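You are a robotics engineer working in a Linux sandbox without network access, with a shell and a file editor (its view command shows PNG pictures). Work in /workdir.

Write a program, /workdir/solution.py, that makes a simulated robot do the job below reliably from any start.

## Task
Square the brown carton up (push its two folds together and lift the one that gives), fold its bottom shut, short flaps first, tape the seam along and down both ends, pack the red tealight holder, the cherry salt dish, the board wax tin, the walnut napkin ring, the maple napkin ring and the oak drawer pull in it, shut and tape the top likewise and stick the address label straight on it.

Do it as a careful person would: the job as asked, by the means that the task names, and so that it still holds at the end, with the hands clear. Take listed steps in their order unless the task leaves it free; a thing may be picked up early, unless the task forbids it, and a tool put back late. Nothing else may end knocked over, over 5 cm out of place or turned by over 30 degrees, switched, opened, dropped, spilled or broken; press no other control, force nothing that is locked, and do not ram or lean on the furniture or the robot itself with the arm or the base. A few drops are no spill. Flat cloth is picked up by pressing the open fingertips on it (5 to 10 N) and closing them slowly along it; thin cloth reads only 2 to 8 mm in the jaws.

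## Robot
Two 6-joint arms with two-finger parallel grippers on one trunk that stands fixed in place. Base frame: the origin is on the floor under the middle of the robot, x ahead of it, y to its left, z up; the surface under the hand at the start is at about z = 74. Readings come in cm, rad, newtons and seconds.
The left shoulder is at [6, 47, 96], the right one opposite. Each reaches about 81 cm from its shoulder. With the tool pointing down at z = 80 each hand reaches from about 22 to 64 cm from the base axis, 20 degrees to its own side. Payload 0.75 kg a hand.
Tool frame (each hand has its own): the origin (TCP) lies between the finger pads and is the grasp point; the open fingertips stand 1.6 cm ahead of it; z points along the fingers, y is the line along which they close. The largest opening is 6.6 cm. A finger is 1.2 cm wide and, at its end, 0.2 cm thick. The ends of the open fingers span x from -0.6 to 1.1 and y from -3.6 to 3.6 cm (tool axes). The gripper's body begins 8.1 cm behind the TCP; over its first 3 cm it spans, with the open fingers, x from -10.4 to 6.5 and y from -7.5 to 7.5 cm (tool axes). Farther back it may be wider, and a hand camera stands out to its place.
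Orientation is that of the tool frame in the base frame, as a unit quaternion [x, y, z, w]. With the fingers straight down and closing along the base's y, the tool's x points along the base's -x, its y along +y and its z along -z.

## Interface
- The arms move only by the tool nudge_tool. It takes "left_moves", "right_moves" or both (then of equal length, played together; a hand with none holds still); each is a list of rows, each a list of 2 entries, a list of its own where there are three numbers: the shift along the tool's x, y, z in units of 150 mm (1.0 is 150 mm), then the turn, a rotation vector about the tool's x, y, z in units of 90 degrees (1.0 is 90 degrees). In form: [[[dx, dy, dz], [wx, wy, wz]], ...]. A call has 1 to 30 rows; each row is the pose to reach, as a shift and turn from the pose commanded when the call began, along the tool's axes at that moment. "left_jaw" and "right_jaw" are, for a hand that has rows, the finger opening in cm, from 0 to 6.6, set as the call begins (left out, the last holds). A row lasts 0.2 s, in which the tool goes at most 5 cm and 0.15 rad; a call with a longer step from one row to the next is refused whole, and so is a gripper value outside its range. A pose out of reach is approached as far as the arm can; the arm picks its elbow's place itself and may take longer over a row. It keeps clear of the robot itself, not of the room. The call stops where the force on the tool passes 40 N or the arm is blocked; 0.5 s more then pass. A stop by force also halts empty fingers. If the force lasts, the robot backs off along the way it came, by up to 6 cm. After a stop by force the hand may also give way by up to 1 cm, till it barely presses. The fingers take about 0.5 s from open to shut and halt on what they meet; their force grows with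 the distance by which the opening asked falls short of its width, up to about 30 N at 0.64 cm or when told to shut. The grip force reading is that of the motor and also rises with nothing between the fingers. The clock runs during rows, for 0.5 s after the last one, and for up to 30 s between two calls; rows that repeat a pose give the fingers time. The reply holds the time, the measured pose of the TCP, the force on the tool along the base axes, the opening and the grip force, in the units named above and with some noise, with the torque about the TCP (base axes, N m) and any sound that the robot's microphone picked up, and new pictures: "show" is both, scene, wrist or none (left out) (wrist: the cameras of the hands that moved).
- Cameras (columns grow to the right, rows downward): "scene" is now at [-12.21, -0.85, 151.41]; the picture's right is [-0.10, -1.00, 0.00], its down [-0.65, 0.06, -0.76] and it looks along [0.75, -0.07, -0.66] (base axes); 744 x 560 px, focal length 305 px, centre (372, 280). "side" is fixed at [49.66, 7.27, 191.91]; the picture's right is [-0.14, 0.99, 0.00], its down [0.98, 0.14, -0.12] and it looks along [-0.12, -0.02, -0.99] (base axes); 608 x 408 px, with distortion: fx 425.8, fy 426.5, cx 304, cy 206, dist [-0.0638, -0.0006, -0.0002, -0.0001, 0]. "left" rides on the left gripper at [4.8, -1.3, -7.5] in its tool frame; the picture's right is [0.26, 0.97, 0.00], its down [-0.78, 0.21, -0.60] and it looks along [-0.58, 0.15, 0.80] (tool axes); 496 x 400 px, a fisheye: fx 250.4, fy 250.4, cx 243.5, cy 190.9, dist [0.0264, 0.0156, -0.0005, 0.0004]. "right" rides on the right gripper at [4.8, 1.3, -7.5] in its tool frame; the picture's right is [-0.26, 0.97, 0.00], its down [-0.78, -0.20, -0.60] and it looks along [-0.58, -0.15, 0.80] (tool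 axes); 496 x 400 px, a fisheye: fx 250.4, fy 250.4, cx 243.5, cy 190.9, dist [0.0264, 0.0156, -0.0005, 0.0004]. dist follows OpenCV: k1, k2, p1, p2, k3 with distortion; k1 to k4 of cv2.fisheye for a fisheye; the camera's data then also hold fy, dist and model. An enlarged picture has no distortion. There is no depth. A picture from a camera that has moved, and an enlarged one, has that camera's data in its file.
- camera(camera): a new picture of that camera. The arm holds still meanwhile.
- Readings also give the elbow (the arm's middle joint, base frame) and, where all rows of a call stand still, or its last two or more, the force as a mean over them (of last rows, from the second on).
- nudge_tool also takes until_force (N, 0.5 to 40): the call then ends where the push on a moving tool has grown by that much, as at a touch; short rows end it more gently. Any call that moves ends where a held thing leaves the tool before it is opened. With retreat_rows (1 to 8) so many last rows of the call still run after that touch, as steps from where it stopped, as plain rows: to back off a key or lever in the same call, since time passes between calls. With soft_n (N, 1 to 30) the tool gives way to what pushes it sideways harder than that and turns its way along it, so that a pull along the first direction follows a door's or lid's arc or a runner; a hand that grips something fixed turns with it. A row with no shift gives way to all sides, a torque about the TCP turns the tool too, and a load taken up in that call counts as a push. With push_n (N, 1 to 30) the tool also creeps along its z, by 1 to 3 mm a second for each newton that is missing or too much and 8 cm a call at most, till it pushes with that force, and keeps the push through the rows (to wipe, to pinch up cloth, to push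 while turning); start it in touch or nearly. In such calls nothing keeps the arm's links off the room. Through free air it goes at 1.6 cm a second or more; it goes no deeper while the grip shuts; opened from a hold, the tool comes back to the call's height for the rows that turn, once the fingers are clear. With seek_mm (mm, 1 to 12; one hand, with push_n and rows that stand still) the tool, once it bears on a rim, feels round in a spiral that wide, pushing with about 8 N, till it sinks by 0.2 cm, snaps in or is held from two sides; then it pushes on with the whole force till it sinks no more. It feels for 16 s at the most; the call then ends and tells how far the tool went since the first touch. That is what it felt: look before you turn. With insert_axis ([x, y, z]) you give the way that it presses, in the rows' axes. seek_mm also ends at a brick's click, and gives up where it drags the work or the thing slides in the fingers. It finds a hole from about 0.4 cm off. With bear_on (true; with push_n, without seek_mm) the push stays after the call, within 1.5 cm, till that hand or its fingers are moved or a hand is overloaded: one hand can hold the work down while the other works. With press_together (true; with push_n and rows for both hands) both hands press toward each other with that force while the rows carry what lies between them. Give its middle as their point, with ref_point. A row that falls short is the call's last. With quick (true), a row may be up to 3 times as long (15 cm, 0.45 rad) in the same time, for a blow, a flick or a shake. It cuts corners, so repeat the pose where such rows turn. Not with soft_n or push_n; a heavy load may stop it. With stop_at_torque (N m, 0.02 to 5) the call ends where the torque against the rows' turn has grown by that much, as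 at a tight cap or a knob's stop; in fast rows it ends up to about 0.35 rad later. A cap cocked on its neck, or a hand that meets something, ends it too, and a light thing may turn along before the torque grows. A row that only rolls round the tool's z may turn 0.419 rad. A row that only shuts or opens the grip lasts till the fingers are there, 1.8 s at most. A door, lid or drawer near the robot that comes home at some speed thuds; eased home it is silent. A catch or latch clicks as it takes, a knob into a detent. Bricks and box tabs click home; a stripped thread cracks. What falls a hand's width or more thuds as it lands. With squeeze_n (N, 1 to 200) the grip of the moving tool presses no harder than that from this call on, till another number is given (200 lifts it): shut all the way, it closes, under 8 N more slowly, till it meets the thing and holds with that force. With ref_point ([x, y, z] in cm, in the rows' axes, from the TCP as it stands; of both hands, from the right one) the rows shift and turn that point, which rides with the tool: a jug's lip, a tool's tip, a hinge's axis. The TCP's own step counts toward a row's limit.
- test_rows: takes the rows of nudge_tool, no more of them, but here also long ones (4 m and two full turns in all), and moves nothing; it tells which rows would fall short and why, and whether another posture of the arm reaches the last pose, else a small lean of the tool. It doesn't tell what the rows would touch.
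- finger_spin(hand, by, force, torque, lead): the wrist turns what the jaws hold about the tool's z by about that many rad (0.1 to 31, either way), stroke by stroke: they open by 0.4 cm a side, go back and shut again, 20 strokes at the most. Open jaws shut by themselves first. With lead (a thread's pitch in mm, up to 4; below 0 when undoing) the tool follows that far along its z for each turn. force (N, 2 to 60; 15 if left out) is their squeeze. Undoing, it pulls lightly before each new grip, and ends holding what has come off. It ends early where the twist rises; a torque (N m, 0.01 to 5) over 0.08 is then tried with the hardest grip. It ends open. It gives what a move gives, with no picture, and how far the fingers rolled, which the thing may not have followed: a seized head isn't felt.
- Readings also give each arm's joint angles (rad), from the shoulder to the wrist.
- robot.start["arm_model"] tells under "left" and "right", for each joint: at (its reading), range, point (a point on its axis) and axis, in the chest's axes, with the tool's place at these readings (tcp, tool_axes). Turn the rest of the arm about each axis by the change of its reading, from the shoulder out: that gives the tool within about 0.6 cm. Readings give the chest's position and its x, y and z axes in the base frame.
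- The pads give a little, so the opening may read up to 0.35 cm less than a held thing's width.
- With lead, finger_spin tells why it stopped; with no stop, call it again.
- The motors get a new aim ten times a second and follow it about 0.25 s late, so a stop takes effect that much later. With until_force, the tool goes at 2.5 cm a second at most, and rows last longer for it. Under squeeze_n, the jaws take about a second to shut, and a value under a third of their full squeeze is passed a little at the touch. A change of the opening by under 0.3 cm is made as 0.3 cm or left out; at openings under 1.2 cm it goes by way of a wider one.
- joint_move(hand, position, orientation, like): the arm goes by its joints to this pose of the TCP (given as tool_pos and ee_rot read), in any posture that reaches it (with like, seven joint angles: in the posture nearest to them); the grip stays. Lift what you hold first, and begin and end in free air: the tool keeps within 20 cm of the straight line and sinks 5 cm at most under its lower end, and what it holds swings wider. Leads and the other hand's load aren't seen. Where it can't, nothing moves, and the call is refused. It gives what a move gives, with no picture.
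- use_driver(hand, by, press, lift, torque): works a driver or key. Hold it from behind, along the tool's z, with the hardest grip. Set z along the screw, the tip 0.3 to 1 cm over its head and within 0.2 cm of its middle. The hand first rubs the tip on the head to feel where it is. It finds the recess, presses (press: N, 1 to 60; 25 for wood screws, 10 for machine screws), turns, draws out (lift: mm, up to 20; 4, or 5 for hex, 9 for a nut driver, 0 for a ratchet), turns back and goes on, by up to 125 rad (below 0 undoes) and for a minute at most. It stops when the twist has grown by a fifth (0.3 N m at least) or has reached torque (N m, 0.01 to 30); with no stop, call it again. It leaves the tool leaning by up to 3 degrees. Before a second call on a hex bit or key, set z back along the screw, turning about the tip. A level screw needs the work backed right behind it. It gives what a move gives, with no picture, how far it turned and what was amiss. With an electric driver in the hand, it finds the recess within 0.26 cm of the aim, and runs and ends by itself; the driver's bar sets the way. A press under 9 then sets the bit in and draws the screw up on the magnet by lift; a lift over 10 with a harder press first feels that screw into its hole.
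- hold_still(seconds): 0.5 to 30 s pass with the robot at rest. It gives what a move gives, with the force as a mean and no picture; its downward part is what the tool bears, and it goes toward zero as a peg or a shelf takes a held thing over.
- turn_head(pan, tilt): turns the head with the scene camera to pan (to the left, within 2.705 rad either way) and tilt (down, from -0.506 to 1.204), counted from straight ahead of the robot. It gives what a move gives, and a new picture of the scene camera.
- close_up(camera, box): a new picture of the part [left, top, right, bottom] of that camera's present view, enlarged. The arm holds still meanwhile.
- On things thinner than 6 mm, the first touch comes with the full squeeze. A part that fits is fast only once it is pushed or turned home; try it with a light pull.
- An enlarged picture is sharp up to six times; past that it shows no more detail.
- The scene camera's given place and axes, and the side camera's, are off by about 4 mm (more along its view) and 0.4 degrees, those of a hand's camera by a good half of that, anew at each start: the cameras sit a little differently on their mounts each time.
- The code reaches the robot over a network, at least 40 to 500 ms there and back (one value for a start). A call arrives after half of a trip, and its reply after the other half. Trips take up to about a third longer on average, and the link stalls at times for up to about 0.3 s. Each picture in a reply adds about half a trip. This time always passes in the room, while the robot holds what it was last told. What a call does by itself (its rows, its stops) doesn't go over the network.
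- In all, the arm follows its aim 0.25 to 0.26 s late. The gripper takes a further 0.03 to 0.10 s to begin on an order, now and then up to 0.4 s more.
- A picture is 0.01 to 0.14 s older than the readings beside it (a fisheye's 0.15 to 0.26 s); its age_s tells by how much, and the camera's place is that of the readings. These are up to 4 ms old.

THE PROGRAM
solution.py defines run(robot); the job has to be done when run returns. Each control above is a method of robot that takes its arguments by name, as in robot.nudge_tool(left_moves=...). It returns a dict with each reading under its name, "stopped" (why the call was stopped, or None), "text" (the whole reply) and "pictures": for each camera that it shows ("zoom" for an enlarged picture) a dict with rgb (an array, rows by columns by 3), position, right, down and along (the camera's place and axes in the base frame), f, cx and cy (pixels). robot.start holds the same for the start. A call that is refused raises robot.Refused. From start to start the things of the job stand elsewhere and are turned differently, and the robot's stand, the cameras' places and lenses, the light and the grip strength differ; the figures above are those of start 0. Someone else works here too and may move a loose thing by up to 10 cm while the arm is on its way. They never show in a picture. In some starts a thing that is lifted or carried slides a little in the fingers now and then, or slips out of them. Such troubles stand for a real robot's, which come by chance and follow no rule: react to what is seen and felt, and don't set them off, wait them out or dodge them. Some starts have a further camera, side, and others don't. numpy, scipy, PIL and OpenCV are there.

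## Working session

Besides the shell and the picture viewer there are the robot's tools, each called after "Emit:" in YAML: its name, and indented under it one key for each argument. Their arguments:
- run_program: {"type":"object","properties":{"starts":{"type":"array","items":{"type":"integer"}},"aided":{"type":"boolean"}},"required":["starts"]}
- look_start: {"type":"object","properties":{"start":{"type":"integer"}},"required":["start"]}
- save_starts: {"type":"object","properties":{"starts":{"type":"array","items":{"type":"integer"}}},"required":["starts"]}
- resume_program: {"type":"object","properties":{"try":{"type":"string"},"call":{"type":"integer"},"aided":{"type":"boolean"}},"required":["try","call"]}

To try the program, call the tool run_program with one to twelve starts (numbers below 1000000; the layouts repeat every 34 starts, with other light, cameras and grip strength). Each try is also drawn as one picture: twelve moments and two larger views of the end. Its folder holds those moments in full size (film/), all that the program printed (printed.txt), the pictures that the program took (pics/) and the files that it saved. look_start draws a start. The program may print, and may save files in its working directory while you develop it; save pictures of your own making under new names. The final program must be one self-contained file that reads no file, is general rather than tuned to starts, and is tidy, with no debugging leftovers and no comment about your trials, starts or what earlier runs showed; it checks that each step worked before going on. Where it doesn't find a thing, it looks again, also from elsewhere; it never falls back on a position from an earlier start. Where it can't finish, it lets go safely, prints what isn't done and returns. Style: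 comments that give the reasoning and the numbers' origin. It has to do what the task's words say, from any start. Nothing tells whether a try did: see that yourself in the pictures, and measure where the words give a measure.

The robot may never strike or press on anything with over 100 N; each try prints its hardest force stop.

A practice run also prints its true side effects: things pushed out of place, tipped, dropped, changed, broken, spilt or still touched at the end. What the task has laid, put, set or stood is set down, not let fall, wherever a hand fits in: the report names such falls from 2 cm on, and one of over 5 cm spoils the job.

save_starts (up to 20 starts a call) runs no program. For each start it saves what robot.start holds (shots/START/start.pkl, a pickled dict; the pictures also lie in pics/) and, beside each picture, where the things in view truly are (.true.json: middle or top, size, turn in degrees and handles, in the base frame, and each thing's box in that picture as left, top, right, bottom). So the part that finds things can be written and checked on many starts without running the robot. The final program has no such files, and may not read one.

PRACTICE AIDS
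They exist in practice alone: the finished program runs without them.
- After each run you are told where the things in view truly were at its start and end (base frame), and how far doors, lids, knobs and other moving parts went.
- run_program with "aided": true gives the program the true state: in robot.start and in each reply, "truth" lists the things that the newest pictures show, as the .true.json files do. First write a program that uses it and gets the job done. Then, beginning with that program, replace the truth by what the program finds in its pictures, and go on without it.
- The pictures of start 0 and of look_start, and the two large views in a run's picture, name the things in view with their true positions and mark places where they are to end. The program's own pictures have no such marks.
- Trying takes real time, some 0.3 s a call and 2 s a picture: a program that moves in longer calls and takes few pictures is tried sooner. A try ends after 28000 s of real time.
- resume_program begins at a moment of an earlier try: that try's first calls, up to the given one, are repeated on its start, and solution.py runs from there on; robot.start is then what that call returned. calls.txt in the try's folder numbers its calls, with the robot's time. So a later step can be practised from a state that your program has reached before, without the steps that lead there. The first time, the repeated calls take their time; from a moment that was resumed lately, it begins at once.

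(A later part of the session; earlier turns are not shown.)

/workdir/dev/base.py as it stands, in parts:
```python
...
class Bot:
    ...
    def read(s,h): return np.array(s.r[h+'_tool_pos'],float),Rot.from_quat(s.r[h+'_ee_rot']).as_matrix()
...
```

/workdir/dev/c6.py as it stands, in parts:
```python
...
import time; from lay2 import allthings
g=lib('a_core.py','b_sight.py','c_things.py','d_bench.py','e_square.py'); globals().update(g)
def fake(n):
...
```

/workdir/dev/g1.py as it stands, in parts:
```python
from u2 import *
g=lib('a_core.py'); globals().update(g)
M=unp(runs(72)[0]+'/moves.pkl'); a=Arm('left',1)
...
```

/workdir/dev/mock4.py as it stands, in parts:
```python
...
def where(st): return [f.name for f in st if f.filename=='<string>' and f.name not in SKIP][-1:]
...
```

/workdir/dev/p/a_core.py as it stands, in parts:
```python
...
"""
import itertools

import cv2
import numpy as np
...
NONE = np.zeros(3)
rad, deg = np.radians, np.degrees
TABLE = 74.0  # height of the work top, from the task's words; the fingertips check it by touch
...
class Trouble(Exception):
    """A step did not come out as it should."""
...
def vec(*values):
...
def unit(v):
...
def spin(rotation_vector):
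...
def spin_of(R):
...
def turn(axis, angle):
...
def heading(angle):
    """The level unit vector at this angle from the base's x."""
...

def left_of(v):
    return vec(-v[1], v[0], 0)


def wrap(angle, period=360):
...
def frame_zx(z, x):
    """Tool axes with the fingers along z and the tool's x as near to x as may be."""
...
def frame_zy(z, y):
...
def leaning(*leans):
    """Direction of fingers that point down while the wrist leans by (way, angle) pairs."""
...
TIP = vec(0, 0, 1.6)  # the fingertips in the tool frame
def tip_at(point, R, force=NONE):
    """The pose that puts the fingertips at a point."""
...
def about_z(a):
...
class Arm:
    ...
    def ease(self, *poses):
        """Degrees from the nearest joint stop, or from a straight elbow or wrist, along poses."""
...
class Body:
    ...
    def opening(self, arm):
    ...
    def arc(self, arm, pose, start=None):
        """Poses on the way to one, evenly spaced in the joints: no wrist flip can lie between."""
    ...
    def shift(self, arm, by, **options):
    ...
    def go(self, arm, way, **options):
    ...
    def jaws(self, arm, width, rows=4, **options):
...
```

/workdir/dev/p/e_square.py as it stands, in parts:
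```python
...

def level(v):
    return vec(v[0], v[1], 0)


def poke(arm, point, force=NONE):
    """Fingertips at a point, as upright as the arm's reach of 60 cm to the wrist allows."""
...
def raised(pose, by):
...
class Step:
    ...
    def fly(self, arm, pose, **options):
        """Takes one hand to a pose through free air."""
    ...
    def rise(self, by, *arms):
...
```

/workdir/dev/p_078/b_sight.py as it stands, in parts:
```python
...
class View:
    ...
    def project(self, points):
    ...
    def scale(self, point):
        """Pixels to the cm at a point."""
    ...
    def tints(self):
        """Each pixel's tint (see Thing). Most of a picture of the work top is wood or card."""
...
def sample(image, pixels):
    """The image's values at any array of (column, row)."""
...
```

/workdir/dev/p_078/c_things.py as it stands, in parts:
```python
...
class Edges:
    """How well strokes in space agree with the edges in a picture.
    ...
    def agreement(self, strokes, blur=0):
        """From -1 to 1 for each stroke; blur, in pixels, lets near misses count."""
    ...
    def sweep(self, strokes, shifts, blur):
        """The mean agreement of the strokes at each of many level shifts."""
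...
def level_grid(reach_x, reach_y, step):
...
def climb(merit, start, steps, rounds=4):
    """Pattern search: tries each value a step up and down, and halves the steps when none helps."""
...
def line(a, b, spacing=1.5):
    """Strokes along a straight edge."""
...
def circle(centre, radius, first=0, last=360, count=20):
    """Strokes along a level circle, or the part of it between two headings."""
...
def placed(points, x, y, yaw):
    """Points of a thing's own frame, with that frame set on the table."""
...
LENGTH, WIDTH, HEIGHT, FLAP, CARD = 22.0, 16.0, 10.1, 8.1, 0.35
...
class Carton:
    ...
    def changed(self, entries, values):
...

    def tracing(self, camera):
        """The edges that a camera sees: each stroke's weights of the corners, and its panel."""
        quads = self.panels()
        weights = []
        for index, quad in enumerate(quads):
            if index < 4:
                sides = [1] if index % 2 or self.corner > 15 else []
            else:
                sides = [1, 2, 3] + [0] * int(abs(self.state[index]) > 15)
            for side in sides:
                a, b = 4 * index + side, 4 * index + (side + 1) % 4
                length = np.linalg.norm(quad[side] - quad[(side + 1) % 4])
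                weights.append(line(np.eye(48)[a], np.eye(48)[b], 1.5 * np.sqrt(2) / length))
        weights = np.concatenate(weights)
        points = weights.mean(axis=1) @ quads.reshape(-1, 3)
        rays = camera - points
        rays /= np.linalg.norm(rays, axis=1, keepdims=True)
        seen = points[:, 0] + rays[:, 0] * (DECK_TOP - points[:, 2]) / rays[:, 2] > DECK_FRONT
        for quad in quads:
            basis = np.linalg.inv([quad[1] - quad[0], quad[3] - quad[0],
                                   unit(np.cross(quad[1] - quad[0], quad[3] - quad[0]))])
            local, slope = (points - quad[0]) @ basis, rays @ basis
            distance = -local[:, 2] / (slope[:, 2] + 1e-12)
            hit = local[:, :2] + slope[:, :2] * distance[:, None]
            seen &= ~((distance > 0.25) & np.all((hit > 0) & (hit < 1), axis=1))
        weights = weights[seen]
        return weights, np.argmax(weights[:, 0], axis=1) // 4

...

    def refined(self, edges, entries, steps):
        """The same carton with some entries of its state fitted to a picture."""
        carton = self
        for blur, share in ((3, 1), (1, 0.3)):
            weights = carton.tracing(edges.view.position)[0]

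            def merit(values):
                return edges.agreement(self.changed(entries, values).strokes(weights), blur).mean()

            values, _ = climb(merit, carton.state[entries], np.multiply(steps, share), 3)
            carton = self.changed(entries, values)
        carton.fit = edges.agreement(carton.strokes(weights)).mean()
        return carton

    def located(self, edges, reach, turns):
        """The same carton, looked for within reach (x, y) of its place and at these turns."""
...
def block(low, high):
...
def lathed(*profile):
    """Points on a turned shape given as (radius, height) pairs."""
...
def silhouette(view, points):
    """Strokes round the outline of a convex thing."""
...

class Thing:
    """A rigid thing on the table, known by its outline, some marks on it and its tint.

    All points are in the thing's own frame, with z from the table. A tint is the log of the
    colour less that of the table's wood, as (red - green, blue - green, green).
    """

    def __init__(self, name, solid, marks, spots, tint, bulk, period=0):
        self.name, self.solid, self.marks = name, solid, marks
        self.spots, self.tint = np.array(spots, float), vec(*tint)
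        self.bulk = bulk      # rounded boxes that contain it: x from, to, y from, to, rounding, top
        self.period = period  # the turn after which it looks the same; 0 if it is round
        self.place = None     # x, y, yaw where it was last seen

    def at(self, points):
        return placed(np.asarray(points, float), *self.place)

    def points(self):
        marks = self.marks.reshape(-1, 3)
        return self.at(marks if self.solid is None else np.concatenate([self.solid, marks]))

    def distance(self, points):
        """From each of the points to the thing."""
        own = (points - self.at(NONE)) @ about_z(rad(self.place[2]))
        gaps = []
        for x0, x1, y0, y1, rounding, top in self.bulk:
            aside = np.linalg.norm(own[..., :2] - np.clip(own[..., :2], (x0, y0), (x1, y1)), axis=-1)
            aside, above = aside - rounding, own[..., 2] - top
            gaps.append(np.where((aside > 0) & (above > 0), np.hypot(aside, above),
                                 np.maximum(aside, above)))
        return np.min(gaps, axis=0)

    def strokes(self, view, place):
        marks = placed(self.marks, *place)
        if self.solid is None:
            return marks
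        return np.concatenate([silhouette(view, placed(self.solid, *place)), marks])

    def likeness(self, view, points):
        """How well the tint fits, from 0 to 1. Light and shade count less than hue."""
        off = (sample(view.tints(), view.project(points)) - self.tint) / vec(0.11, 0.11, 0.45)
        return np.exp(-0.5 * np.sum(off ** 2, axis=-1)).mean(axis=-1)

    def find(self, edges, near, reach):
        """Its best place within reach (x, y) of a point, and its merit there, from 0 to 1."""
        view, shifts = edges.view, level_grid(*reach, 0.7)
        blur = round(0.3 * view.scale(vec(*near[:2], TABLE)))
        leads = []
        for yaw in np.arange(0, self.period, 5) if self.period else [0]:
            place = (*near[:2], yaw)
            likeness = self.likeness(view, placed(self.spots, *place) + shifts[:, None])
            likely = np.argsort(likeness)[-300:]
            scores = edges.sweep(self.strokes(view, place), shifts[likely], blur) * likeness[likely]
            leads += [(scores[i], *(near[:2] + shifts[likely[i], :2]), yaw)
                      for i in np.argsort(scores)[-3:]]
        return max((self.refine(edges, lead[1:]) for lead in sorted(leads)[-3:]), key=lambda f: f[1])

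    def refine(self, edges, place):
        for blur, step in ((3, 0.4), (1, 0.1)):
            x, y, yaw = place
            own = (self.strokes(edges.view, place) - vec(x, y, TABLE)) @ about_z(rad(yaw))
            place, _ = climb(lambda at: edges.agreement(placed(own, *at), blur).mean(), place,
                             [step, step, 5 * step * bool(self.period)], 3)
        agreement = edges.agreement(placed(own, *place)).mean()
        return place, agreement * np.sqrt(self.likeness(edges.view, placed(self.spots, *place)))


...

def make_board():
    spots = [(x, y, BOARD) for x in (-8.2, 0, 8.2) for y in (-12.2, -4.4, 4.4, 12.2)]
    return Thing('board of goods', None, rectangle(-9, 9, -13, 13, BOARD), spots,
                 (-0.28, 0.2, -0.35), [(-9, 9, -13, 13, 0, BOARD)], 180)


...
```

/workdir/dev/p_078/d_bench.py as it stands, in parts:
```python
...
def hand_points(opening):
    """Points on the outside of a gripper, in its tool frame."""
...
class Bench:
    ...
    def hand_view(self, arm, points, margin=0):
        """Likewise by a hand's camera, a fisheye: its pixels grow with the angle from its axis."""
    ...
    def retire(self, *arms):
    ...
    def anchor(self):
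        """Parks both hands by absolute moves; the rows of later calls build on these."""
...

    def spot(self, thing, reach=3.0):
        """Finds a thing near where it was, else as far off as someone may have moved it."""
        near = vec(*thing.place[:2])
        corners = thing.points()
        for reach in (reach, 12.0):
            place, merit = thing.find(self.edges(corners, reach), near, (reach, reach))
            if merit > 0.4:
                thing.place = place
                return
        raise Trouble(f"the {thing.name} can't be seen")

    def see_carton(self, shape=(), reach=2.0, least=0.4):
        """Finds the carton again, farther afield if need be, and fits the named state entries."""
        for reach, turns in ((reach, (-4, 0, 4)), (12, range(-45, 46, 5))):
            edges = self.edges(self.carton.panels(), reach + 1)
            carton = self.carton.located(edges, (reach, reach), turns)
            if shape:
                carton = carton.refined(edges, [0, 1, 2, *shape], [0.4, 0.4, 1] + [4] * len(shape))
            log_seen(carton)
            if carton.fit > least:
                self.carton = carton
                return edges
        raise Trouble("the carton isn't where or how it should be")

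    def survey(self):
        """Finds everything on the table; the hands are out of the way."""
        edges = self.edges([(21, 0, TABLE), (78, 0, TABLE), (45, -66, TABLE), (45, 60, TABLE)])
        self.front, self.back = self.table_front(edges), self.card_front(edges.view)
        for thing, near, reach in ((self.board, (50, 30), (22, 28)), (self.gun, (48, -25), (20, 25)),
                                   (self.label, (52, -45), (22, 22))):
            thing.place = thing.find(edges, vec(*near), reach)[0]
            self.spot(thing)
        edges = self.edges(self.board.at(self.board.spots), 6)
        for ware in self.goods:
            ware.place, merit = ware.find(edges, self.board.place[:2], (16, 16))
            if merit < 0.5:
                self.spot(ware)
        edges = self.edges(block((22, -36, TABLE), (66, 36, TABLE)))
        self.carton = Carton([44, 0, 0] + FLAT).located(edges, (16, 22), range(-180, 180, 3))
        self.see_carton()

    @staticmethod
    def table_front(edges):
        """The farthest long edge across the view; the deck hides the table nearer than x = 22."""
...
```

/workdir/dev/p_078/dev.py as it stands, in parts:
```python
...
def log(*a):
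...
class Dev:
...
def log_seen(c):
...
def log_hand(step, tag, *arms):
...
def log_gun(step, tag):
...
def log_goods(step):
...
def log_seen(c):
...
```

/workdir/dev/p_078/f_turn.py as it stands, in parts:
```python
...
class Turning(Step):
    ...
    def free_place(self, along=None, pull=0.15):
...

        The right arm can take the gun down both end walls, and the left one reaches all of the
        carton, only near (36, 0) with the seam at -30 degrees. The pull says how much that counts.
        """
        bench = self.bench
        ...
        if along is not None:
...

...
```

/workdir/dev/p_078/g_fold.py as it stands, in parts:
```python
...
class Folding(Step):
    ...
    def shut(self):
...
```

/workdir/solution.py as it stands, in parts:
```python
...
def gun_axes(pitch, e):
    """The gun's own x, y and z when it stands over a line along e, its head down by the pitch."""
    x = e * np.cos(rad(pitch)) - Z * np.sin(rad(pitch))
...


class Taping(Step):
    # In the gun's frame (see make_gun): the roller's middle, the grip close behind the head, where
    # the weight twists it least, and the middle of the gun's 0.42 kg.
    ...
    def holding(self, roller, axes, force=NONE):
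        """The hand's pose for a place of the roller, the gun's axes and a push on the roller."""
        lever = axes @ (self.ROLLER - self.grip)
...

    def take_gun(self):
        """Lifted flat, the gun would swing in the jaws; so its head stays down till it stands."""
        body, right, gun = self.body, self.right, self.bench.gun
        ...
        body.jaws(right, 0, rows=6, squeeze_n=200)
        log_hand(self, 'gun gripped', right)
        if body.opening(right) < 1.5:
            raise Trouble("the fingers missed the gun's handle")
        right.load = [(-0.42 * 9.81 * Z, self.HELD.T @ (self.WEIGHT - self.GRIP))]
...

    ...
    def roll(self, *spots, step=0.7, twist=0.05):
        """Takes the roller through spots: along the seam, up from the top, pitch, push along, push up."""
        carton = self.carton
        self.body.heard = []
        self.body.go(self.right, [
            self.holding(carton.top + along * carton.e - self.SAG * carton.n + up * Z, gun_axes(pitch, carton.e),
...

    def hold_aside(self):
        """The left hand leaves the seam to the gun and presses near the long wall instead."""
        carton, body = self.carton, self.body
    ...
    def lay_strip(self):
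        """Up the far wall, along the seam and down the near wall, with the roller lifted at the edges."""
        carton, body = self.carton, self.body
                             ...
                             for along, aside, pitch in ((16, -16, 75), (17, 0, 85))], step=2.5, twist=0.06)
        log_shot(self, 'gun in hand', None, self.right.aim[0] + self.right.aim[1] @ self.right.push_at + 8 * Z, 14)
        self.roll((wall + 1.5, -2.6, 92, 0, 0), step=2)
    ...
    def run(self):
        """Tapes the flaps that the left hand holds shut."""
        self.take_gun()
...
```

```bash
cd /workdir/dev/p; python3 - <<'EOF'
def sub(f, a, b):
    s=open(f).read(); assert s.count(a)==1,(f,a,s.count(a)); open(f,'w').write(s.replace(a,b))
# ---------------- things
sub('c_things.py','''    def tracing(self, camera):''','''    def distance(self, points):
        """From each of the points to the nearest card."""
        quads = self.panels()
        offsets = points[..., None, :] - quads[:, 0]
        for side in (quads[:, 1] - quads[:, 0], quads[:, 3] - quads[:, 0]):
            share = np.sum(offsets * side, axis=-1) / np.sum(side * side, axis=-1)
            offsets = offsets - np.clip(share, 0, 1)[..., None] * side
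        return np.linalg.norm(offsets, axis=-1).min(axis=-1) - CARD / 2

    def tracing(self, camera):''')
sub('c_things.py','''    def refined(self, edges, entries, steps):''','''    def flap_fit(self, edges, flap, angle):
        """How well an upper flap would fit the picture at an angle; a few strokes prove little."""
        carton = self.changed(4 + flap, angle)
        weights, panels = carton.tracing(edges.view.position)
        strokes = carton.strokes(weights[panels == 4 + flap])
        return edges.agreement(strokes, 1).sum() / (len(strokes) + 6) if len(strokes) else 0.0

    def refined(self, edges, entries, steps):''')
s=open('c_things.py').read()
a=s.index('class Thing:'); b=s.index('def make_board():')
s=s[:a]+'''class Thing:
    """A rigid thing on the table, known by its outline, some marks on it and its tint.

    All points are in the thing's own frame, with z from its foot. A tint is the log of the
    colour less that of the table's wood, as (red - green, blue - green, green).
    """

    def __init__(self, name, solid, marks, spots, tint, bulk, period=0, foot=0.0):
        self.name, self.solid, self.marks = name, solid, marks
        self.spots, self.tint = np.array(spots, float), vec(*tint)
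        self.bulk = bulk      # rounded boxes that contain it: x from, to, y from, to, rounding, top
        self.period = period  # the turn after which it looks the same; 0 if it is round
        self.foot = foot      # height of what it stands on, over the table
        self.place = None     # x, y, yaw where it was last seen

    def at(self, points, place=None):
        place = self.place if place is None else place
        return placed(np.asarray(points, float), *place) + self.foot * Z

    def own(self, points, place):
        return (points - self.at(NONE, place)) @ about_z(rad(place[2]))

    def points(self, place=None):
        marks = self.marks.reshape(-1, 3)
        return self.at(marks if self.solid is None else np.concatenate([self.solid, marks]), place)

    def distance(self, points):
        """From each of the points to the thing."""
        own = self.own(points, self.place)
        gaps = []
        for x0, x1, y0, y1, rounding, top in self.bulk:
            aside = np.linalg.norm(own[..., :2] - np.clip(own[..., :2], (x0, y0), (x1, y1)), axis=-1)
            aside, above = aside - rounding, own[..., 2] - top
            gaps.append(np.where((aside > 0) & (above > 0), np.hypot(aside, above),
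                                 np.maximum(aside, above)))
        return np.min(gaps, axis=0)

    def strokes(self, view, place):
        marks = self.at(self.marks, place)
        if self.solid is None:
            return marks
        return np.concatenate([silhouette(view, self.at(self.solid, place)), marks])

    def likeness(self, view, points):
        """How well the tint fits, from 0 to 1. Light and shade count less than hue."""
        off = (sample(view.tints(), view.project(points)) - self.tint) / vec(0.11, 0.11, 0.45)
        return np.exp(-0.5 * np.sum(off ** 2, axis=-1)).mean(axis=-1)

    def find(self, edges, near, reach):
        """Its best place within reach (x, y) of a point, and its merit there, from 0 to 1."""
        view, shifts = edges.view, level_grid(*reach, 0.7)
        blur = round(0.3 * view.scale(vec(*near[:2], TABLE)))
        leads = []
        for yaw in np.arange(0, self.period, 5) if self.period else [0]:
            place = (*near[:2], yaw)
            likeness = self.likeness(view, self.at(self.spots, place) + shifts[:, None])
            likely = np.argsort(likeness)[-300:]
            scores = edges.sweep(self.strokes(view, place), shifts[likely], blur) * likeness[likely]
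            leads += [(scores[i], *(near[:2] + shifts[likely[i], :2]), yaw)
                      for i in np.argsort(scores)[-3:]]
        found = [self.traced(edges, lead[1:]) for lead in sorted(leads)[-3:]]
        return max(((place, fit * np.sqrt(self.likeness(view, self.at(self.spots, place))))
                    for place, fit in found), key=lambda pair: pair[1])

    def traced(self, edges, place, stages=((3, 0.4), (1, 0.1))):
        """The nearby place that suits the edges best, by stages of (blur, step), and its fit."""
        for blur, step in stages:
            own = self.own(self.strokes(edges.view, place), place)
            place, _ = climb(lambda at: edges.agreement(self.at(own, at), blur).mean(), place,
                             [step, step, 5 * step * bool(self.period)], 3)
        return place, edges.agreement(self.at(own, place)).mean()


BOARD = 1.2  # the goods wait on a board this thick


def ring_of_spots(radius, z):
    return circle(z * Z, radius, count=10).mean(axis=1)


def good(name, profile, mark, spot, tint):
    """A round ware, from its profile and the radii of a circle and of its tint on its top."""
    radius, top = max(r for r, _ in profile), profile[-1][1]
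    marks = circle(top * Z, mark) if mark else np.zeros((0, 2, 3))
    return Thing(name, lathed(*profile), marks, ring_of_spots(spot, top), tint,
                 [(0, 0, 0, 0, radius, top)], foot=BOARD)


# Sizes and tints are those of the wares, the gun and the label as the scene camera shows them.
def make_goods():
    """In the task's order."""
    barrel = [(2.1, 0), (2.44, 1), (2.44, 2), (2.1, 3)]
    return [
        Thing('red tealight holder', block((-2.6, -2.6, 0), (2.6, 2.6, 3.4)), circle(3.4 * Z, 2),
              ring_of_spots(2.3, 3.4), (0.4, 0.19, -0.58), [(-2.6, 2.6, -2.6, 2.6, 0, 3.4)], 90, BOARD),
        good('cherry salt dish', [(2.1, 0), (2.77, 0.75), (2.77, 3)], 2.33, 2.55, (0.19, -0.02, -0.16)),
        good('board wax tin', [(2.6, 0), (2.7, 2.3)], 2.3, 1.8, (-0.4, 0.1, -0.3)),
        good('walnut napkin ring', barrel, 1.68, 1.85, (-0.01, 0.17, -0.48)),
        good('maple napkin ring', barrel, 1.68, 1.85, (-0.11, 0.15, 0.24)),
        good('oak drawer pull', [(2.08, 2.9), (1.3, 3.5)], None, 1.0, (0, 0, -0.09))]


'''+s[b:]
open('c_things.py','w').write(s)

# ---------------- bench
sub('d_bench.py','''    def spot(self, thing, reach=3.0):
        """Finds a thing near where it was, else as far off as someone may have moved it."""
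        near = vec(*thing.place[:2])
        corners = thing.points()
        for reach in (reach, 12.0):
            place, merit = thing.find(self.edges(corners, reach), near, (reach, reach))
            if merit > 0.4:
                thing.place = place
                return
        raise Trouble(f"the {thing.name} can't be seen")

    def see_carton(self, shape=(), reach=2.0, least=0.4):
        """Finds the carton again, farther afield if need be, and fits the named state entries."""
        for reach, turns in ((reach, (-4, 0, 4)), (12, range(-45, 46, 5))):
            edges = self.edges(self.carton.panels(), reach + 1)
            carton = self.carton.located(edges, (reach, reach), turns)
            if shape:
                carton = carton.refined(edges, [0, 1, 2, *shape], [0.4, 0.4, 1] + [4] * len(shape))
            log_seen(carton)
            if carton.fit > least:
                self.carton = carton
                return edges
        raise Trouble("the carton isn't where or how it should be")
''','''    def draw_back(self):
        """After a failed step: each hand backs off along its fingers, rises and is parked."""
        for arm in self.body.arms:
            p, R = arm.aim[:2]
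            p = p - 3 * R[:, 2]
            if p[2] < 98:
                with suppress(Halted):
                    self.body.go(arm, [(p, R), (vec(*p[:2], 98), R)], step=1.5)
        self.anchor()

    def looks(self, points, reach, arm=None):
        """Pictures and how far to search them: near the points, then as far off as someone may
        have moved a thing. With a free hand, then also with that hand aside and by its camera.
        """
        for reach in (reach, 12.0):
            yield self.edges(points, reach), reach
        if arm:
            self.retire(arm)
            yield self.edges(points, 20), 20.0
            middle = np.reshape(points, (-1, 3)).mean(axis=0)
            outward = unit(level(middle - arm.shoulder))
            pose = level(middle) - 16 * outward + 100 * Z, frame_zx(-Z, -outward)
            self.body.go(arm, self.body.arc(arm, pose), step=4.8, twist=0.14, hold=2,
                         **{arm.name + '_jaw': 6.6})
            edges = Edges(self.hand_view(arm, points, 12))
            self.retire(arm)
            yield edges, 12.0

    def spot(self, thing):
        """Finds a thing again. The hand on its side of the table has to be free."""
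        arm = self.body.left if thing.place[1] > 0 else self.body.right
        for edges, reach in self.looks(thing.points(), 3.0, arm):
            place, merit = thing.find(edges, thing.place, (reach, reach))
            log('  spot', thing.name, reach, place.round(1), f'{merit:.2f}')
            if merit > 0.4:
                thing.place = place
                return
        raise Trouble(f"the {thing.name} can't be seen")

    def spot_ware(self, ware):
        """Likewise for a ware, which stands lower if it is no longer on the board."""
        def on_board():
            return self.board.distance(placed(NONE, *ware.place)) < 0

        self.spot(ware)
        if on_board() != (ware.foot > 0):
            self.spot(self.board)
            ware.foot = BOARD * on_board()
            self.spot(ware)

    def see_carton(self, shape=(), reach=2.0, others=(), arm=None):
        """Finds the carton again, or one of some other guesses, and fits the named state entries."""
        for edges, reach in self.looks(self.carton.panels(), reach, arm):
            turns = range(-8, 9, 4) if reach < 12 else range(-45, 46, 5)
            found = [guess.located(edges, (reach, reach), turns) for guess in (self.carton, *others)]
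            if shape:
                found = [guess.refined(edges, [0, 1, 2, *shape], [0.4, 0.4, 1] + [4] * len(shape))
                         for guess in found]
            carton = max(found, key=lambda guess: guess.fit)
            log_seen(carton)
            if carton.fit > 0.36:
                self.carton = carton
                return edges
        raise Trouble("the carton isn't where or how it should be")
''')
sub('d_bench.py','''        self.see_carton()

    @staticmethod
    def table_front''','''        self.see_carton(arm=self.body.left)

    @staticmethod
    def table_front''')
sub('d_bench.py','''            if merit < 0.5:
                self.spot(ware)''','''            if merit < 0.5:
                self.spot_ware(ware)''')
sub('a_core.py','import itertools\n','import itertools\nfrom contextlib import suppress\n')
sub('a_core.py','''def left_of(v):''','''def level(v):
    return vec(v[0], v[1], 0)


def left_of(v):''')
sub('e_square.py','''def level(v):
    return vec(v[0], v[1], 0)


''','')
EOF
cat > i_pack.py <<'EOF'


# ---------------------------------------------------------------------------------------------
# Packing
# ---------------------------------------------------------------------------------------------

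class Packing(Step):
    # For each ware: its place along and across the carton, and how far the fingers point toward
    # the far end there. The short flaps have to swing down between the wares and the end walls,
    # so a ware stands either within 5.5 cm of the middle or against a wall; the tin is low enough.
    SLOTS = [(-1, 2.9, 12), (1.5, -2.9, 16), (-7, 2.9, -20),
             (8.56, 2.9, 27), (8.56, -2.9, 27), (-8.7, -2.9, -27)]
    GRIP = 1.9  # height over a ware's foot at which the pads take it
    ROLL = 18   # the hand leans away from the nearer long wall, or its rail would meet that

    def __init__(self, bench):
        super().__init__(bench)
        self.waiting = list(bench.goods)

    @staticmethod
    def gripping(point, e, slot, roll=0, share=1.0):
        """Fingers that close across e. At an end wall, the hand's block is on the other side."""
        along, _, lean = slot
        R = turn(e, roll) @ turn(left_of(e), -lean * share) @ frame_zx(-Z, e if along > 3 else -e)
        return point - 0.7 * R[:, 2], R

    def grasp(self, ware, slot):
        """The hand's pose at a ware: with room for it on its way down and up, and little to turn."""
        others = [thing for thing in self.waiting if thing is not ware]
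        options = []
        for yaw, share in itertools.product(np.arange(0, 360, ware.period or 10), (1, 0.6)):
            yaw += ware.place[2]
            pose = self.gripping(ware.at(self.GRIP * Z), heading(yaw), slot, share=share)
            way = [raised(pose, by) for by in (0, 4, 8, 13, 18)]
            hand = np.concatenate([p + hand_points(6.6) @ R.T for p, R in way])
            room = min([thing.distance(hand).min() for thing in others + [self.carton]] + [1.2])
            merit = room + min(self.left.ease(*way), 15) / 3 + share
            options.append((merit - 0.003 * abs(wrap(yaw - self.carton.yaw)), pose))
        return max(options, key=lambda option: option[0])[1]

    def pick(self, ware, slot):
        """The pose in which the hand has got hold of the ware, or None."""
        body, left = self.body, self.left
        self.fly(left, raised(self.grasp(ware, slot), 15), left_jaw=6.6)
        seen = ware.place
        self.bench.spot_ware(ware)
        pose = self.grasp(ware, slot)
        if np.abs(ware.place - seen)[:2].max() > 1:
            return None
        self.fly(left, raised(pose, 15))
        body.go(left, [raised(pose, 8), raised(pose, 3.7)], step=2.5)
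        # A last look, by the hand's camera: someone may have moved the ware just now.
        edges = Edges(self.bench.hand_view(left, ware.points(), 3))
        fit = ware.traced(edges, ware.place, ((8, 0.4), (3, 0.2), (1, 0.1)))[1]
        log(f'  last look {ware.name} {fit:.2f}')
        if fit > 0.3:
            body.go(left, pose, step=1)
            body.jaws(left, 0, rows=6, squeeze_n=20)
            log_hand(self, ware.name, left)
            if self.holds(ware):
                return pose
            body.jaws(left, 6.6)
        body.go(left, raised(pose, 15), step=2)
        return None

    def holds(self, ware):
        """The pads give, so the opening reads up to 0.35 cm less than the ware's width."""
        return abs(self.body.opening(self.left) + 0.2 - np.ptp(ware.solid[:, 0])) < 0.5

    def put(self, slot):
        body, left, carton = self.body, self.left, self.carton
        along, across, _ = slot
        width, middle = body.opening(left), level(carton.centre) + TABLE * Z
        # The ware comes down on its lower rim, onto the short flaps or the long ones between them.
        height = CARD * (2 if abs(along) > 1 else 1.5) + self.GRIP + 0.45 * width * np.sin(rad(self.ROLL)) + 0.1
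        pose = self.gripping(middle + along * carton.e + across * carton.n + height * Z, carton.e, slot,
                             self.ROLL * np.sign(across))
        short = pose[0] - np.sign(along) * (abs(along) > 8) * carton.e, pose[1]  # 1 cm off the end wall
        above = self.gripping(middle + 0.6 * along * carton.e + 0.5 * across * carton.n + 22 * Z,
                              carton.e, slot, -8, 0.5)
        self.fly(left, above)
        body.go(left, [raised(short, 9), raised(short, 2)], step=2)
        body.go(left, [raised(short, 0.5), raised(pose, 0.3), pose], step=0.7)
        log_hand(self, 'in', left)
        body.jaws(left, min(6.6, width + 0.8))
        return [raised(pose, 2), raised(short, 4), raised(short, 9), above]

    def pack(self, ware, slot):
        body, left = self.body, self.left
        pose = next(filter(None, (self.pick(ware, slot) for _ in range(6))), None)
        if pose is None:
            raise Trouble(f"the {ware.name} couldn't be picked up")
        try:
            body.go(left, raised(pose, 18.5), step=3)
            way_out = self.put(slot)
        except Halted:
            self.put_back(ware, pose)
            raise
        self.waiting.remove(ware)
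        body.go(left, way_out, step=2)
        log_goods(self)

    def put_back(self, ware, pose):
        """After a stop the ware goes back to where it stood, unless it has slipped out."""
        body, left = self.body, self.left
        p, R = left.aim[:2]
        if self.holds(ware):
            with suppress(Halted):
                body.go(left, (vec(*p[:2], pose[0][2] + 18.5), R), step=1.5)
                self.fly(left, raised(pose, 18.5))
                body.go(left, [raised(pose, 3), raised(pose, 0.3)], step=1.5)
            body.jaws(left, 6.6)
        elif np.all(np.abs(self.carton.axes[:2] @ (p - self.carton.centre)) < (LENGTH / 2, WIDTH / 2)):
            self.waiting.remove(ware)  # it fell into the carton
        else:
            ware.place = vec(*p[:2], 0)

    def run(self):
        for ware, slot in zip(self.bench.goods, self.SLOTS):
            if ware in self.waiting:
                self.pack(ware, slot)
        self.bench.retire(self.left)
        self.bench.see_carton(shape=[4, 5, 6, 7], arm=self.left)
EOF
cat > h_tape.py <<'EOF'


# ---------------------------------------------------------------------------------------------
# Taping
# ---------------------------------------------------------------------------------------------

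def gun_axes(pitch, e):
    """The gun's own x, y and z when it stands over a line along e, its head down by the pitch."""
    x = e * np.cos(rad(pitch)) - Z * np.sin(rad(pitch))
    y = e * np.sin(rad(pitch)) + Z * np.cos(rad(pitch))
    return np.column_stack([x, y, np.cross(x, y)])


def across_handle(slant):
    """Tool axes in the gun's frame, with the fingers slanted toward its head."""
    return frame_zy(leaning((-X, slant)), -Y)


class Taping(Step):
    # In the gun's frame (see make_gun): the roller's middle, the grip close behind the head, where
    # the weight twists it least, and the middle of the gun's 0.42 kg.
    ROLLER, GRIP, WEIGHT = vec(10.6, -6, 2.9), vec(-9.1, -2.6, 2.3), vec(-1.9, -1, 2.4)
    # At the first slant the wrist can follow all pitches; at the second the hand clears the deck.
    HELD, SLIDING = across_handle(30), across_handle(-5)
    GIVE = 0.095  # N m that the pads take for each degree that the gun twists between them
    HULL = np.concatenate([lathed((5.3, 0.5), (5.3, 5.3)), lathed((1.22, 0.3), (1.22, 5.4)) + level(ROLLER),
                           block((-7, -5.4, 0), (0.6, 2, 0)), block((10, -6.6, 0), (10.9, -5.4, 0))])
    # What the scene camera sees of the standing gun: the roll, the roller and the tape between them.
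    MARKS = np.concatenate([circle(5.3 * Z, 5.4, -140, 140, 24), circle(5.3 * Z, 3.75, count=24),
                            circle(0.5 * Z, 5.4, -130, -50, 8), circle(vec(10.6, -6, 5.4), 1.22, count=12),
                            line((4.8, 2.5, 5.3), (9.5, -6.6, 5.3), 1)[3:],
                            line((11.6, -6.7, 0.5), (11.6, -6.7, 5.3), 1)])

    def __init__(self, bench):
        super().__init__(bench)
        self.held, self.grip = self.HELD, self.GRIP  # how the gun really sits in the jaws
        self.aside = 0.0  # by how much the roller is aimed left of the seam, to end up on it

    def holding(self, roller, axes, force=NONE):
        """The hand's pose for a place of the roller, the gun's axes and a push on the roller."""
        lever = axes @ (self.ROLLER - self.grip)
        twist = np.cross(lever, force) @ axes[:, 2] / 100 / self.GIVE
        return roller - lever, turn(axes[:, 2], -twist) @ axes @ self.held, force

    def at_handle(self, place, held):
        return placed(self.GRIP, *place), about_z(rad(place[2])) @ held

    def way_up(self, place):
        """Lifted flat, the gun would swing in the jaws; so its head stays down till it stands."""
        lying, roller = about_z(rad(place[2])), level(placed(self.ROLLER, *place))
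        swing = spin_of(gun_axes(65, lying[:, 0]) @ lying.T)
        way = [self.at_handle(place, self.HELD)]
        for share in np.linspace(0.1, 1, 10):
            axes = spin(swing * share) @ lying
            height = np.interp(share, [0, 0.2, 0.5, 1], [0, 0.6, 0.8, 8]) - ((self.HULL - self.ROLLER) @ axes[2]).min()
            way.append((roller + (TABLE + height) * Z + axes @ (self.GRIP - self.ROLLER), axes @ self.HELD))
        return way

    def lifting_place(self):
        """The nearest place at which the hand clears the deck and the wrist can stand the gun up."""
        bench, gun = self.bench, self.bench.gun

        def room(place):
            points = gun.points(place)[::4]
            return min(bench.room(points, without=[gun]), self.carton.distance(points).min())

        changes = sorted(itertools.product(range(-12, 13), range(-8, 13, 2), range(-24, 25, 8)),
                         key=lambda change: np.hypot(*change[:2]) + abs(change[2]) / 5)
        tight = min(room(gun.place) - 0.2, 1)
        for change in np.array(changes):
            way = self.way_up(gun.place + change)
            way = [raised(way[0], by) for by in (14, 10, 6, 3)] + way
            if (self.right.ease(*way) > (6 if change.any() else 4) and
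                    bench.room(np.concatenate([p + hand_points(5) @ R.T for p, R in way]), without=[gun]) > 0.6 * change.any() and
                    all(room(gun.place + change * share) > tight for share in (0.33, 0.67, 1))):
                log('  gun', gun.place.round(1), change)
                return gun.place + change
        raise Trouble('there is no room to stand the tape gun up')

    def grip_gun(self, held):
        body, right, gun = self.body, self.right, self.bench.gun
        seen = None
        while seen is None or np.abs(gun.place - seen)[:2].max() > 1.5:
            seen = gun.place
            self.fly(right, raised(self.at_handle(seen, held), 14), right_jaw=5)
            self.bench.spot(gun)
        pose = self.at_handle(gun.place, held)
        self.fly(right, raised(pose, 14))
        body.go(right, [raised(pose, 8), raised(pose, 4.5), pose], step=1.5)
        body.jaws(right, 0, rows=6, squeeze_n=200)
        log_hand(self, 'gun gripped', right)
        if not self.holds_gun():
            self.let_gun_go()
            raise Trouble("the fingers missed the gun's handle")

    def holds_gun(self):
        return 1.5 < self.body.opening(self.right) < 3.2  # the handle is 2.2 cm wide in the pads

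    def let_gun_go(self):
        self.right.load, self.right.push_at = [], TIP
        self.body.jaws(self.right, 5)
        self.rise(14, self.right)

    def slide_gun(self, goal):
        """Slides the gun over the table to a place, unless it lies there well enough."""
        gun = self.bench.gun
        if np.hypot(*(goal - gun.place)[:2]) < 0.9 and abs(wrap(goal[2] - gun.place[2])) < 3:
            return
        self.grip_gun(self.SLIDING)
        change = np.r_[(goal - gun.place)[:2], wrap(goal[2] - gun.place[2])]
        try:
            way = [self.at_handle(gun.place + change * share, self.SLIDING) for share in np.linspace(0, 1, 6)]
            rubbing = -2 * unit(way[-1][0] - way[0][0])
            self.body.go(self.right, [pose + (rubbing,) for pose in way[1:]] + way[-1:], step=0.8, twist=0.04)
            gun.place = goal
        finally:
            self.let_gun_go()
        log_hand(self, f'gun slid {goal.round(1)} {Dev.seen["red tape gun"]["centre"]}', self.right)

    def take_gun(self):
        self.grip_gun(self.HELD)
        self.held, self.grip, self.aside = self.HELD, self.GRIP, 0.0
        self.right.load = [(-0.42 * 9.81 * Z, self.HELD.T @ (self.WEIGHT - self.GRIP))]
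        self.right.push_at = self.HELD.T @ (self.ROLLER - self.GRIP)
        self.body.go(self.right, self.way_up(self.bench.gun.place), step=1.5, twist=0.07)
        log_gun(self, 'stands')

    def return_gun(self):
        """From wherever it is: up, over to its place and down the way it came."""
        body, right, gun = self.body, self.right, self.bench.gun
        if not right.load:
            return
        way = self.way_up(gun.place)
        p, R = right.aim[:2]
        roller = p + R @ right.push_at
        try:
            if not self.holds_gun():
                gun.place = vec(*p[:2], gun.place[2])
                raise Trouble('the tape gun has slipped out of the fingers')
            if self.carton.distance(roller) < 8:
                body.shift(right, (self.carton.top[2] + 7 - roller[2]) * Z, step=1.5)
            body.go(right, [raised(way[-1], max(6, right.aim[0][2] - way[-1][0][2])), way[-1]], step=2, twist=0.07)
            body.go(right, way[::-1], step=1.5, twist=0.07)
        finally:
            self.let_gun_go()

    def measure_gun(self):
        """The gun's weight tilts it in the jaws, by up to 10 degrees or 3 cm at the roller."""
        p, R = self.body.pose(self.right)
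        axes = R @ self.HELD.T

        def strokes(slip):  # a rotation vector in degrees, and a shift along the handle
            return p + slip[3] * axes[:, 0] + (self.MARKS - self.GRIP) @ (axes @ spin(rad(slip[:3]))).T

        def merit(slip, blur=4):
            return edges.agreement(strokes(slip), blur).mean() - 0.02 * slip[3] ** 2

        edges = self.bench.edges(strokes(np.zeros(4)), 5)
        slip = max((vec(0, tilt, twist, 0) for tilt in range(-12, 15, 2) for twist in range(-4, 5, 2)), key=merit)
        for blur, share in ((4, 1), (1, 0.3)):
            slip, fit = climb(lambda trial: merit(trial, blur), slip, share * vec(2, 1, 1, 0.3), 3)
        log('  gun in hand', slip.round(1), f'{fit:.2f}')
        if fit < 0.3:
            raise Trouble("the tape gun doesn't sit right in the fingers")
        self.held, self.grip = spin(rad(slip[:3])).T @ self.HELD, self.GRIP - slip[3] * X
        self.right.push_at = self.held.T @ (self.ROLLER - self.grip)

    def roll(self, *spots, step=0.7, twist=0.05):
        """Takes the roller through spots: along the seam, up from the top, pitch, push along, push up.

        Tape sticks to the seam only within about a cm of it, so each call corrects the next.
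        """
        carton = self.carton
        self.body.heard = []
        # A push from the near wall twists the gun to the right in the jaws, by 0.12 cm for each N.
        self.body.go(self.right, [
            self.holding(carton.top + along * carton.e + up * Z + (self.aside - 0.12 * min(push, 0)) * carton.n,
                         gun_axes(pitch, carton.e), push * carton.e + push_up * Z)
            for along, up, pitch, push, push_up in spots], step=step, twist=twist)
        p, R = self.body.pose(self.right)
        off = (p + R @ self.right.push_at - carton.top) @ carton.n + 0.12 * min(spots[-1][3], 0)
        self.aside = np.clip(self.aside - 0.6 * off, -1.2, 1.2)
        log_gun(self, str(spots[-1]))

    def hold_aside(self):
        """The left hand leaves the seam to the gun and presses near the long wall instead."""
        carton, body = self.carton, self.body
        p, R, _ = self.left.aim
        body.go(self.left, [(p + 1.5 * Z, R), (p + 5 * Z - carton.e + 2 * carton.n, R),
                            (p + 6 * Z + 10 * carton.n, R)], step=2)
        R = frame_zx(leaning((carton.n, 38)), -carton.n)
        spot = carton.top + 6.5 * carton.n
        self.fly(self.left, tip_at(spot + 5 * Z + 2.5 * carton.n, R), left_jaw=0)
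        body.go(self.left, [tip_at(spot + 1.5 * Z, R), tip_at(spot + 0.2 * Z, R, 18 * Z)], step=1)

    def lay_strip(self):
        """Up the far wall, along the seam and down the near wall, with the roller lifted at the edges."""
        carton, body = self.carton, self.body
        wall, top = LENGTH / 2 + CARD + 1.25, 1.35  # the roller's middle when it touches them
        body.go(self.right, [self.holding(carton.top + along * carton.e + aside * carton.n + 4 * Z,
                                          gun_axes(pitch, carton.e))
                             for along, aside, pitch in ((16, -16, 75), (17, -4, 87))], step=2.5, twist=0.06)
        self.measure_gun()
        FAR = Dev.far
        self.roll((17, 3, 88, 0, 0), (wall + 1.5, FAR, 92, 0, 0), step=2)
        self.roll((wall, FAR, 103, 0, 0))
        self.roll((wall, FAR, 103, 7, 0))
        self.roll((wall, -1.3, 103, 7, 0))
        self.roll((wall, -1.3, 100, 0, 0), (wall + 0.5, 0.5, 97, 0, 0), (wall - 0.5, 2.6, 95, 0, 0), (8.3, 2.6, 90, 0, 0))
        self.roll((8.3, top, 90, 0, 8))
        self.roll((6.5, top, 88, 0, 8))
        self.hold_aside()
        self.roll((1.5, top, 83, 0, 8))
        self.roll((-4, top, 77, 0, 8))
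        self.roll((-9.2, top, 72, 0, 8))
        self.roll((-9.2, top, 72, 0, 0), (-9.5, 2.6, 68, 0, 0), (-14, 2.3, 50, 0, 0))
        self.roll((-14, -2, 35, 0, 0), (-wall, -2, 35, 0, 0))
        self.roll((-wall, -2, 35, -6, 0))
        self.roll((-wall, -5, 35, -6, 0), step=0.4)
        # Drawn 10 cm away from where it last stuck, the tape parts at the blade.
        self.roll((-wall, -4.9, 35, 0, 0), (-wall - 2, -4, 45, 0, 0))
        self.roll((-16, 0, 65, 0, 0), (-16, 7, 75, 0, 0), step=2, twist=0.08)
        body.go(self.right, self.holding(carton.top - 12 * carton.e - 20 * carton.n + 8 * Z,
                                         gun_axes(70, carton.e)), step=2)
        log_gun(self, 'away')

    def redness(self, view, points):
        """How much redder the band at each of some points is than the card on both sides of it."""
        def band(first, last):
            across = points[:, None] + np.linspace(first, last, 7)[:, None] * self.carton.n
            return sample(view.tints(), view.project(across))[..., 0].mean(axis=1)

        return band(-1.5, 1.5) - np.maximum(band(3.3, 4.5), band(-4.5, -3.3))

    def inspect(self):
        """Looks for the tape on the seam and on both ends; only a hand's camera sees the far one."""
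        self.bench.retire(self.right)
        scene = self.bench.see_carton().view
        carton = self.carton
        e, n = carton.e, carton.n
        end, down = (LENGTH / 2 + CARD) * e, vec(1.3, 3.2, 5)[:, None] * Z
        pose = carton.top + end + 5.6 * e - 3 * n + 3 * Z, frame_zx(0.4 * n - 0.9 * Z, e)
        beside = pose[0] - 10 * n + 4 * Z, pose[1]
        self.fly(self.right, beside, right_jaw=6.6)
        self.body.go(self.right, pose, hold=1)
        behind = self.bench.hand_view(self.right, carton.top + end - 3 * Z, 6)
        self.body.go(self.right, beside)
        self.bench.retire(self.right)
        # The tape is redder than card by 0.13 or more on the shaded walls, by 0.05 or more on top.
        parts = {'the far end': self.redness(behind, carton.top + end - down) - 0.07,
                 'the seam': self.redness(scene, carton.top + np.linspace(-10.4, 10.4, 12)[:, None] * e) - 0.025,
                 'the near end': self.redness(scene, carton.top - end - down) - 0.07}
        log('  tape', *[(100 * v).round().astype(int) for v in parts.values()])
        log_view(self, 'far leg', behind); log_view(self, 'taped', scene)
        parts['the far end'] = parts['the far end'][:2]; parts['the near end'] = parts['the near end'][:2]
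        bare = [part for part, spare in parts.items() if spare.min() < 0]
        if bare:
            raise Trouble('tape is missing on ' + ' and '.join(bare))

    def run(self):
        """Tapes the flaps that the left hand holds shut."""
        self.bench.spot(self.bench.gun)
        home = self.bench.gun.place
        try:
            self.slide_gun(self.lifting_place())
            self.take_gun()
            self.lay_strip()
            self.rise(3, self.left)
            self.body.shift(self.left, 11 * Z + 6 * self.carton.n)
            self.bench.retire(self.left)
        finally:
            self.return_gun()
            self.slide_gun(home)
        self.inspect()
EOF
```

```text
(no output)
```

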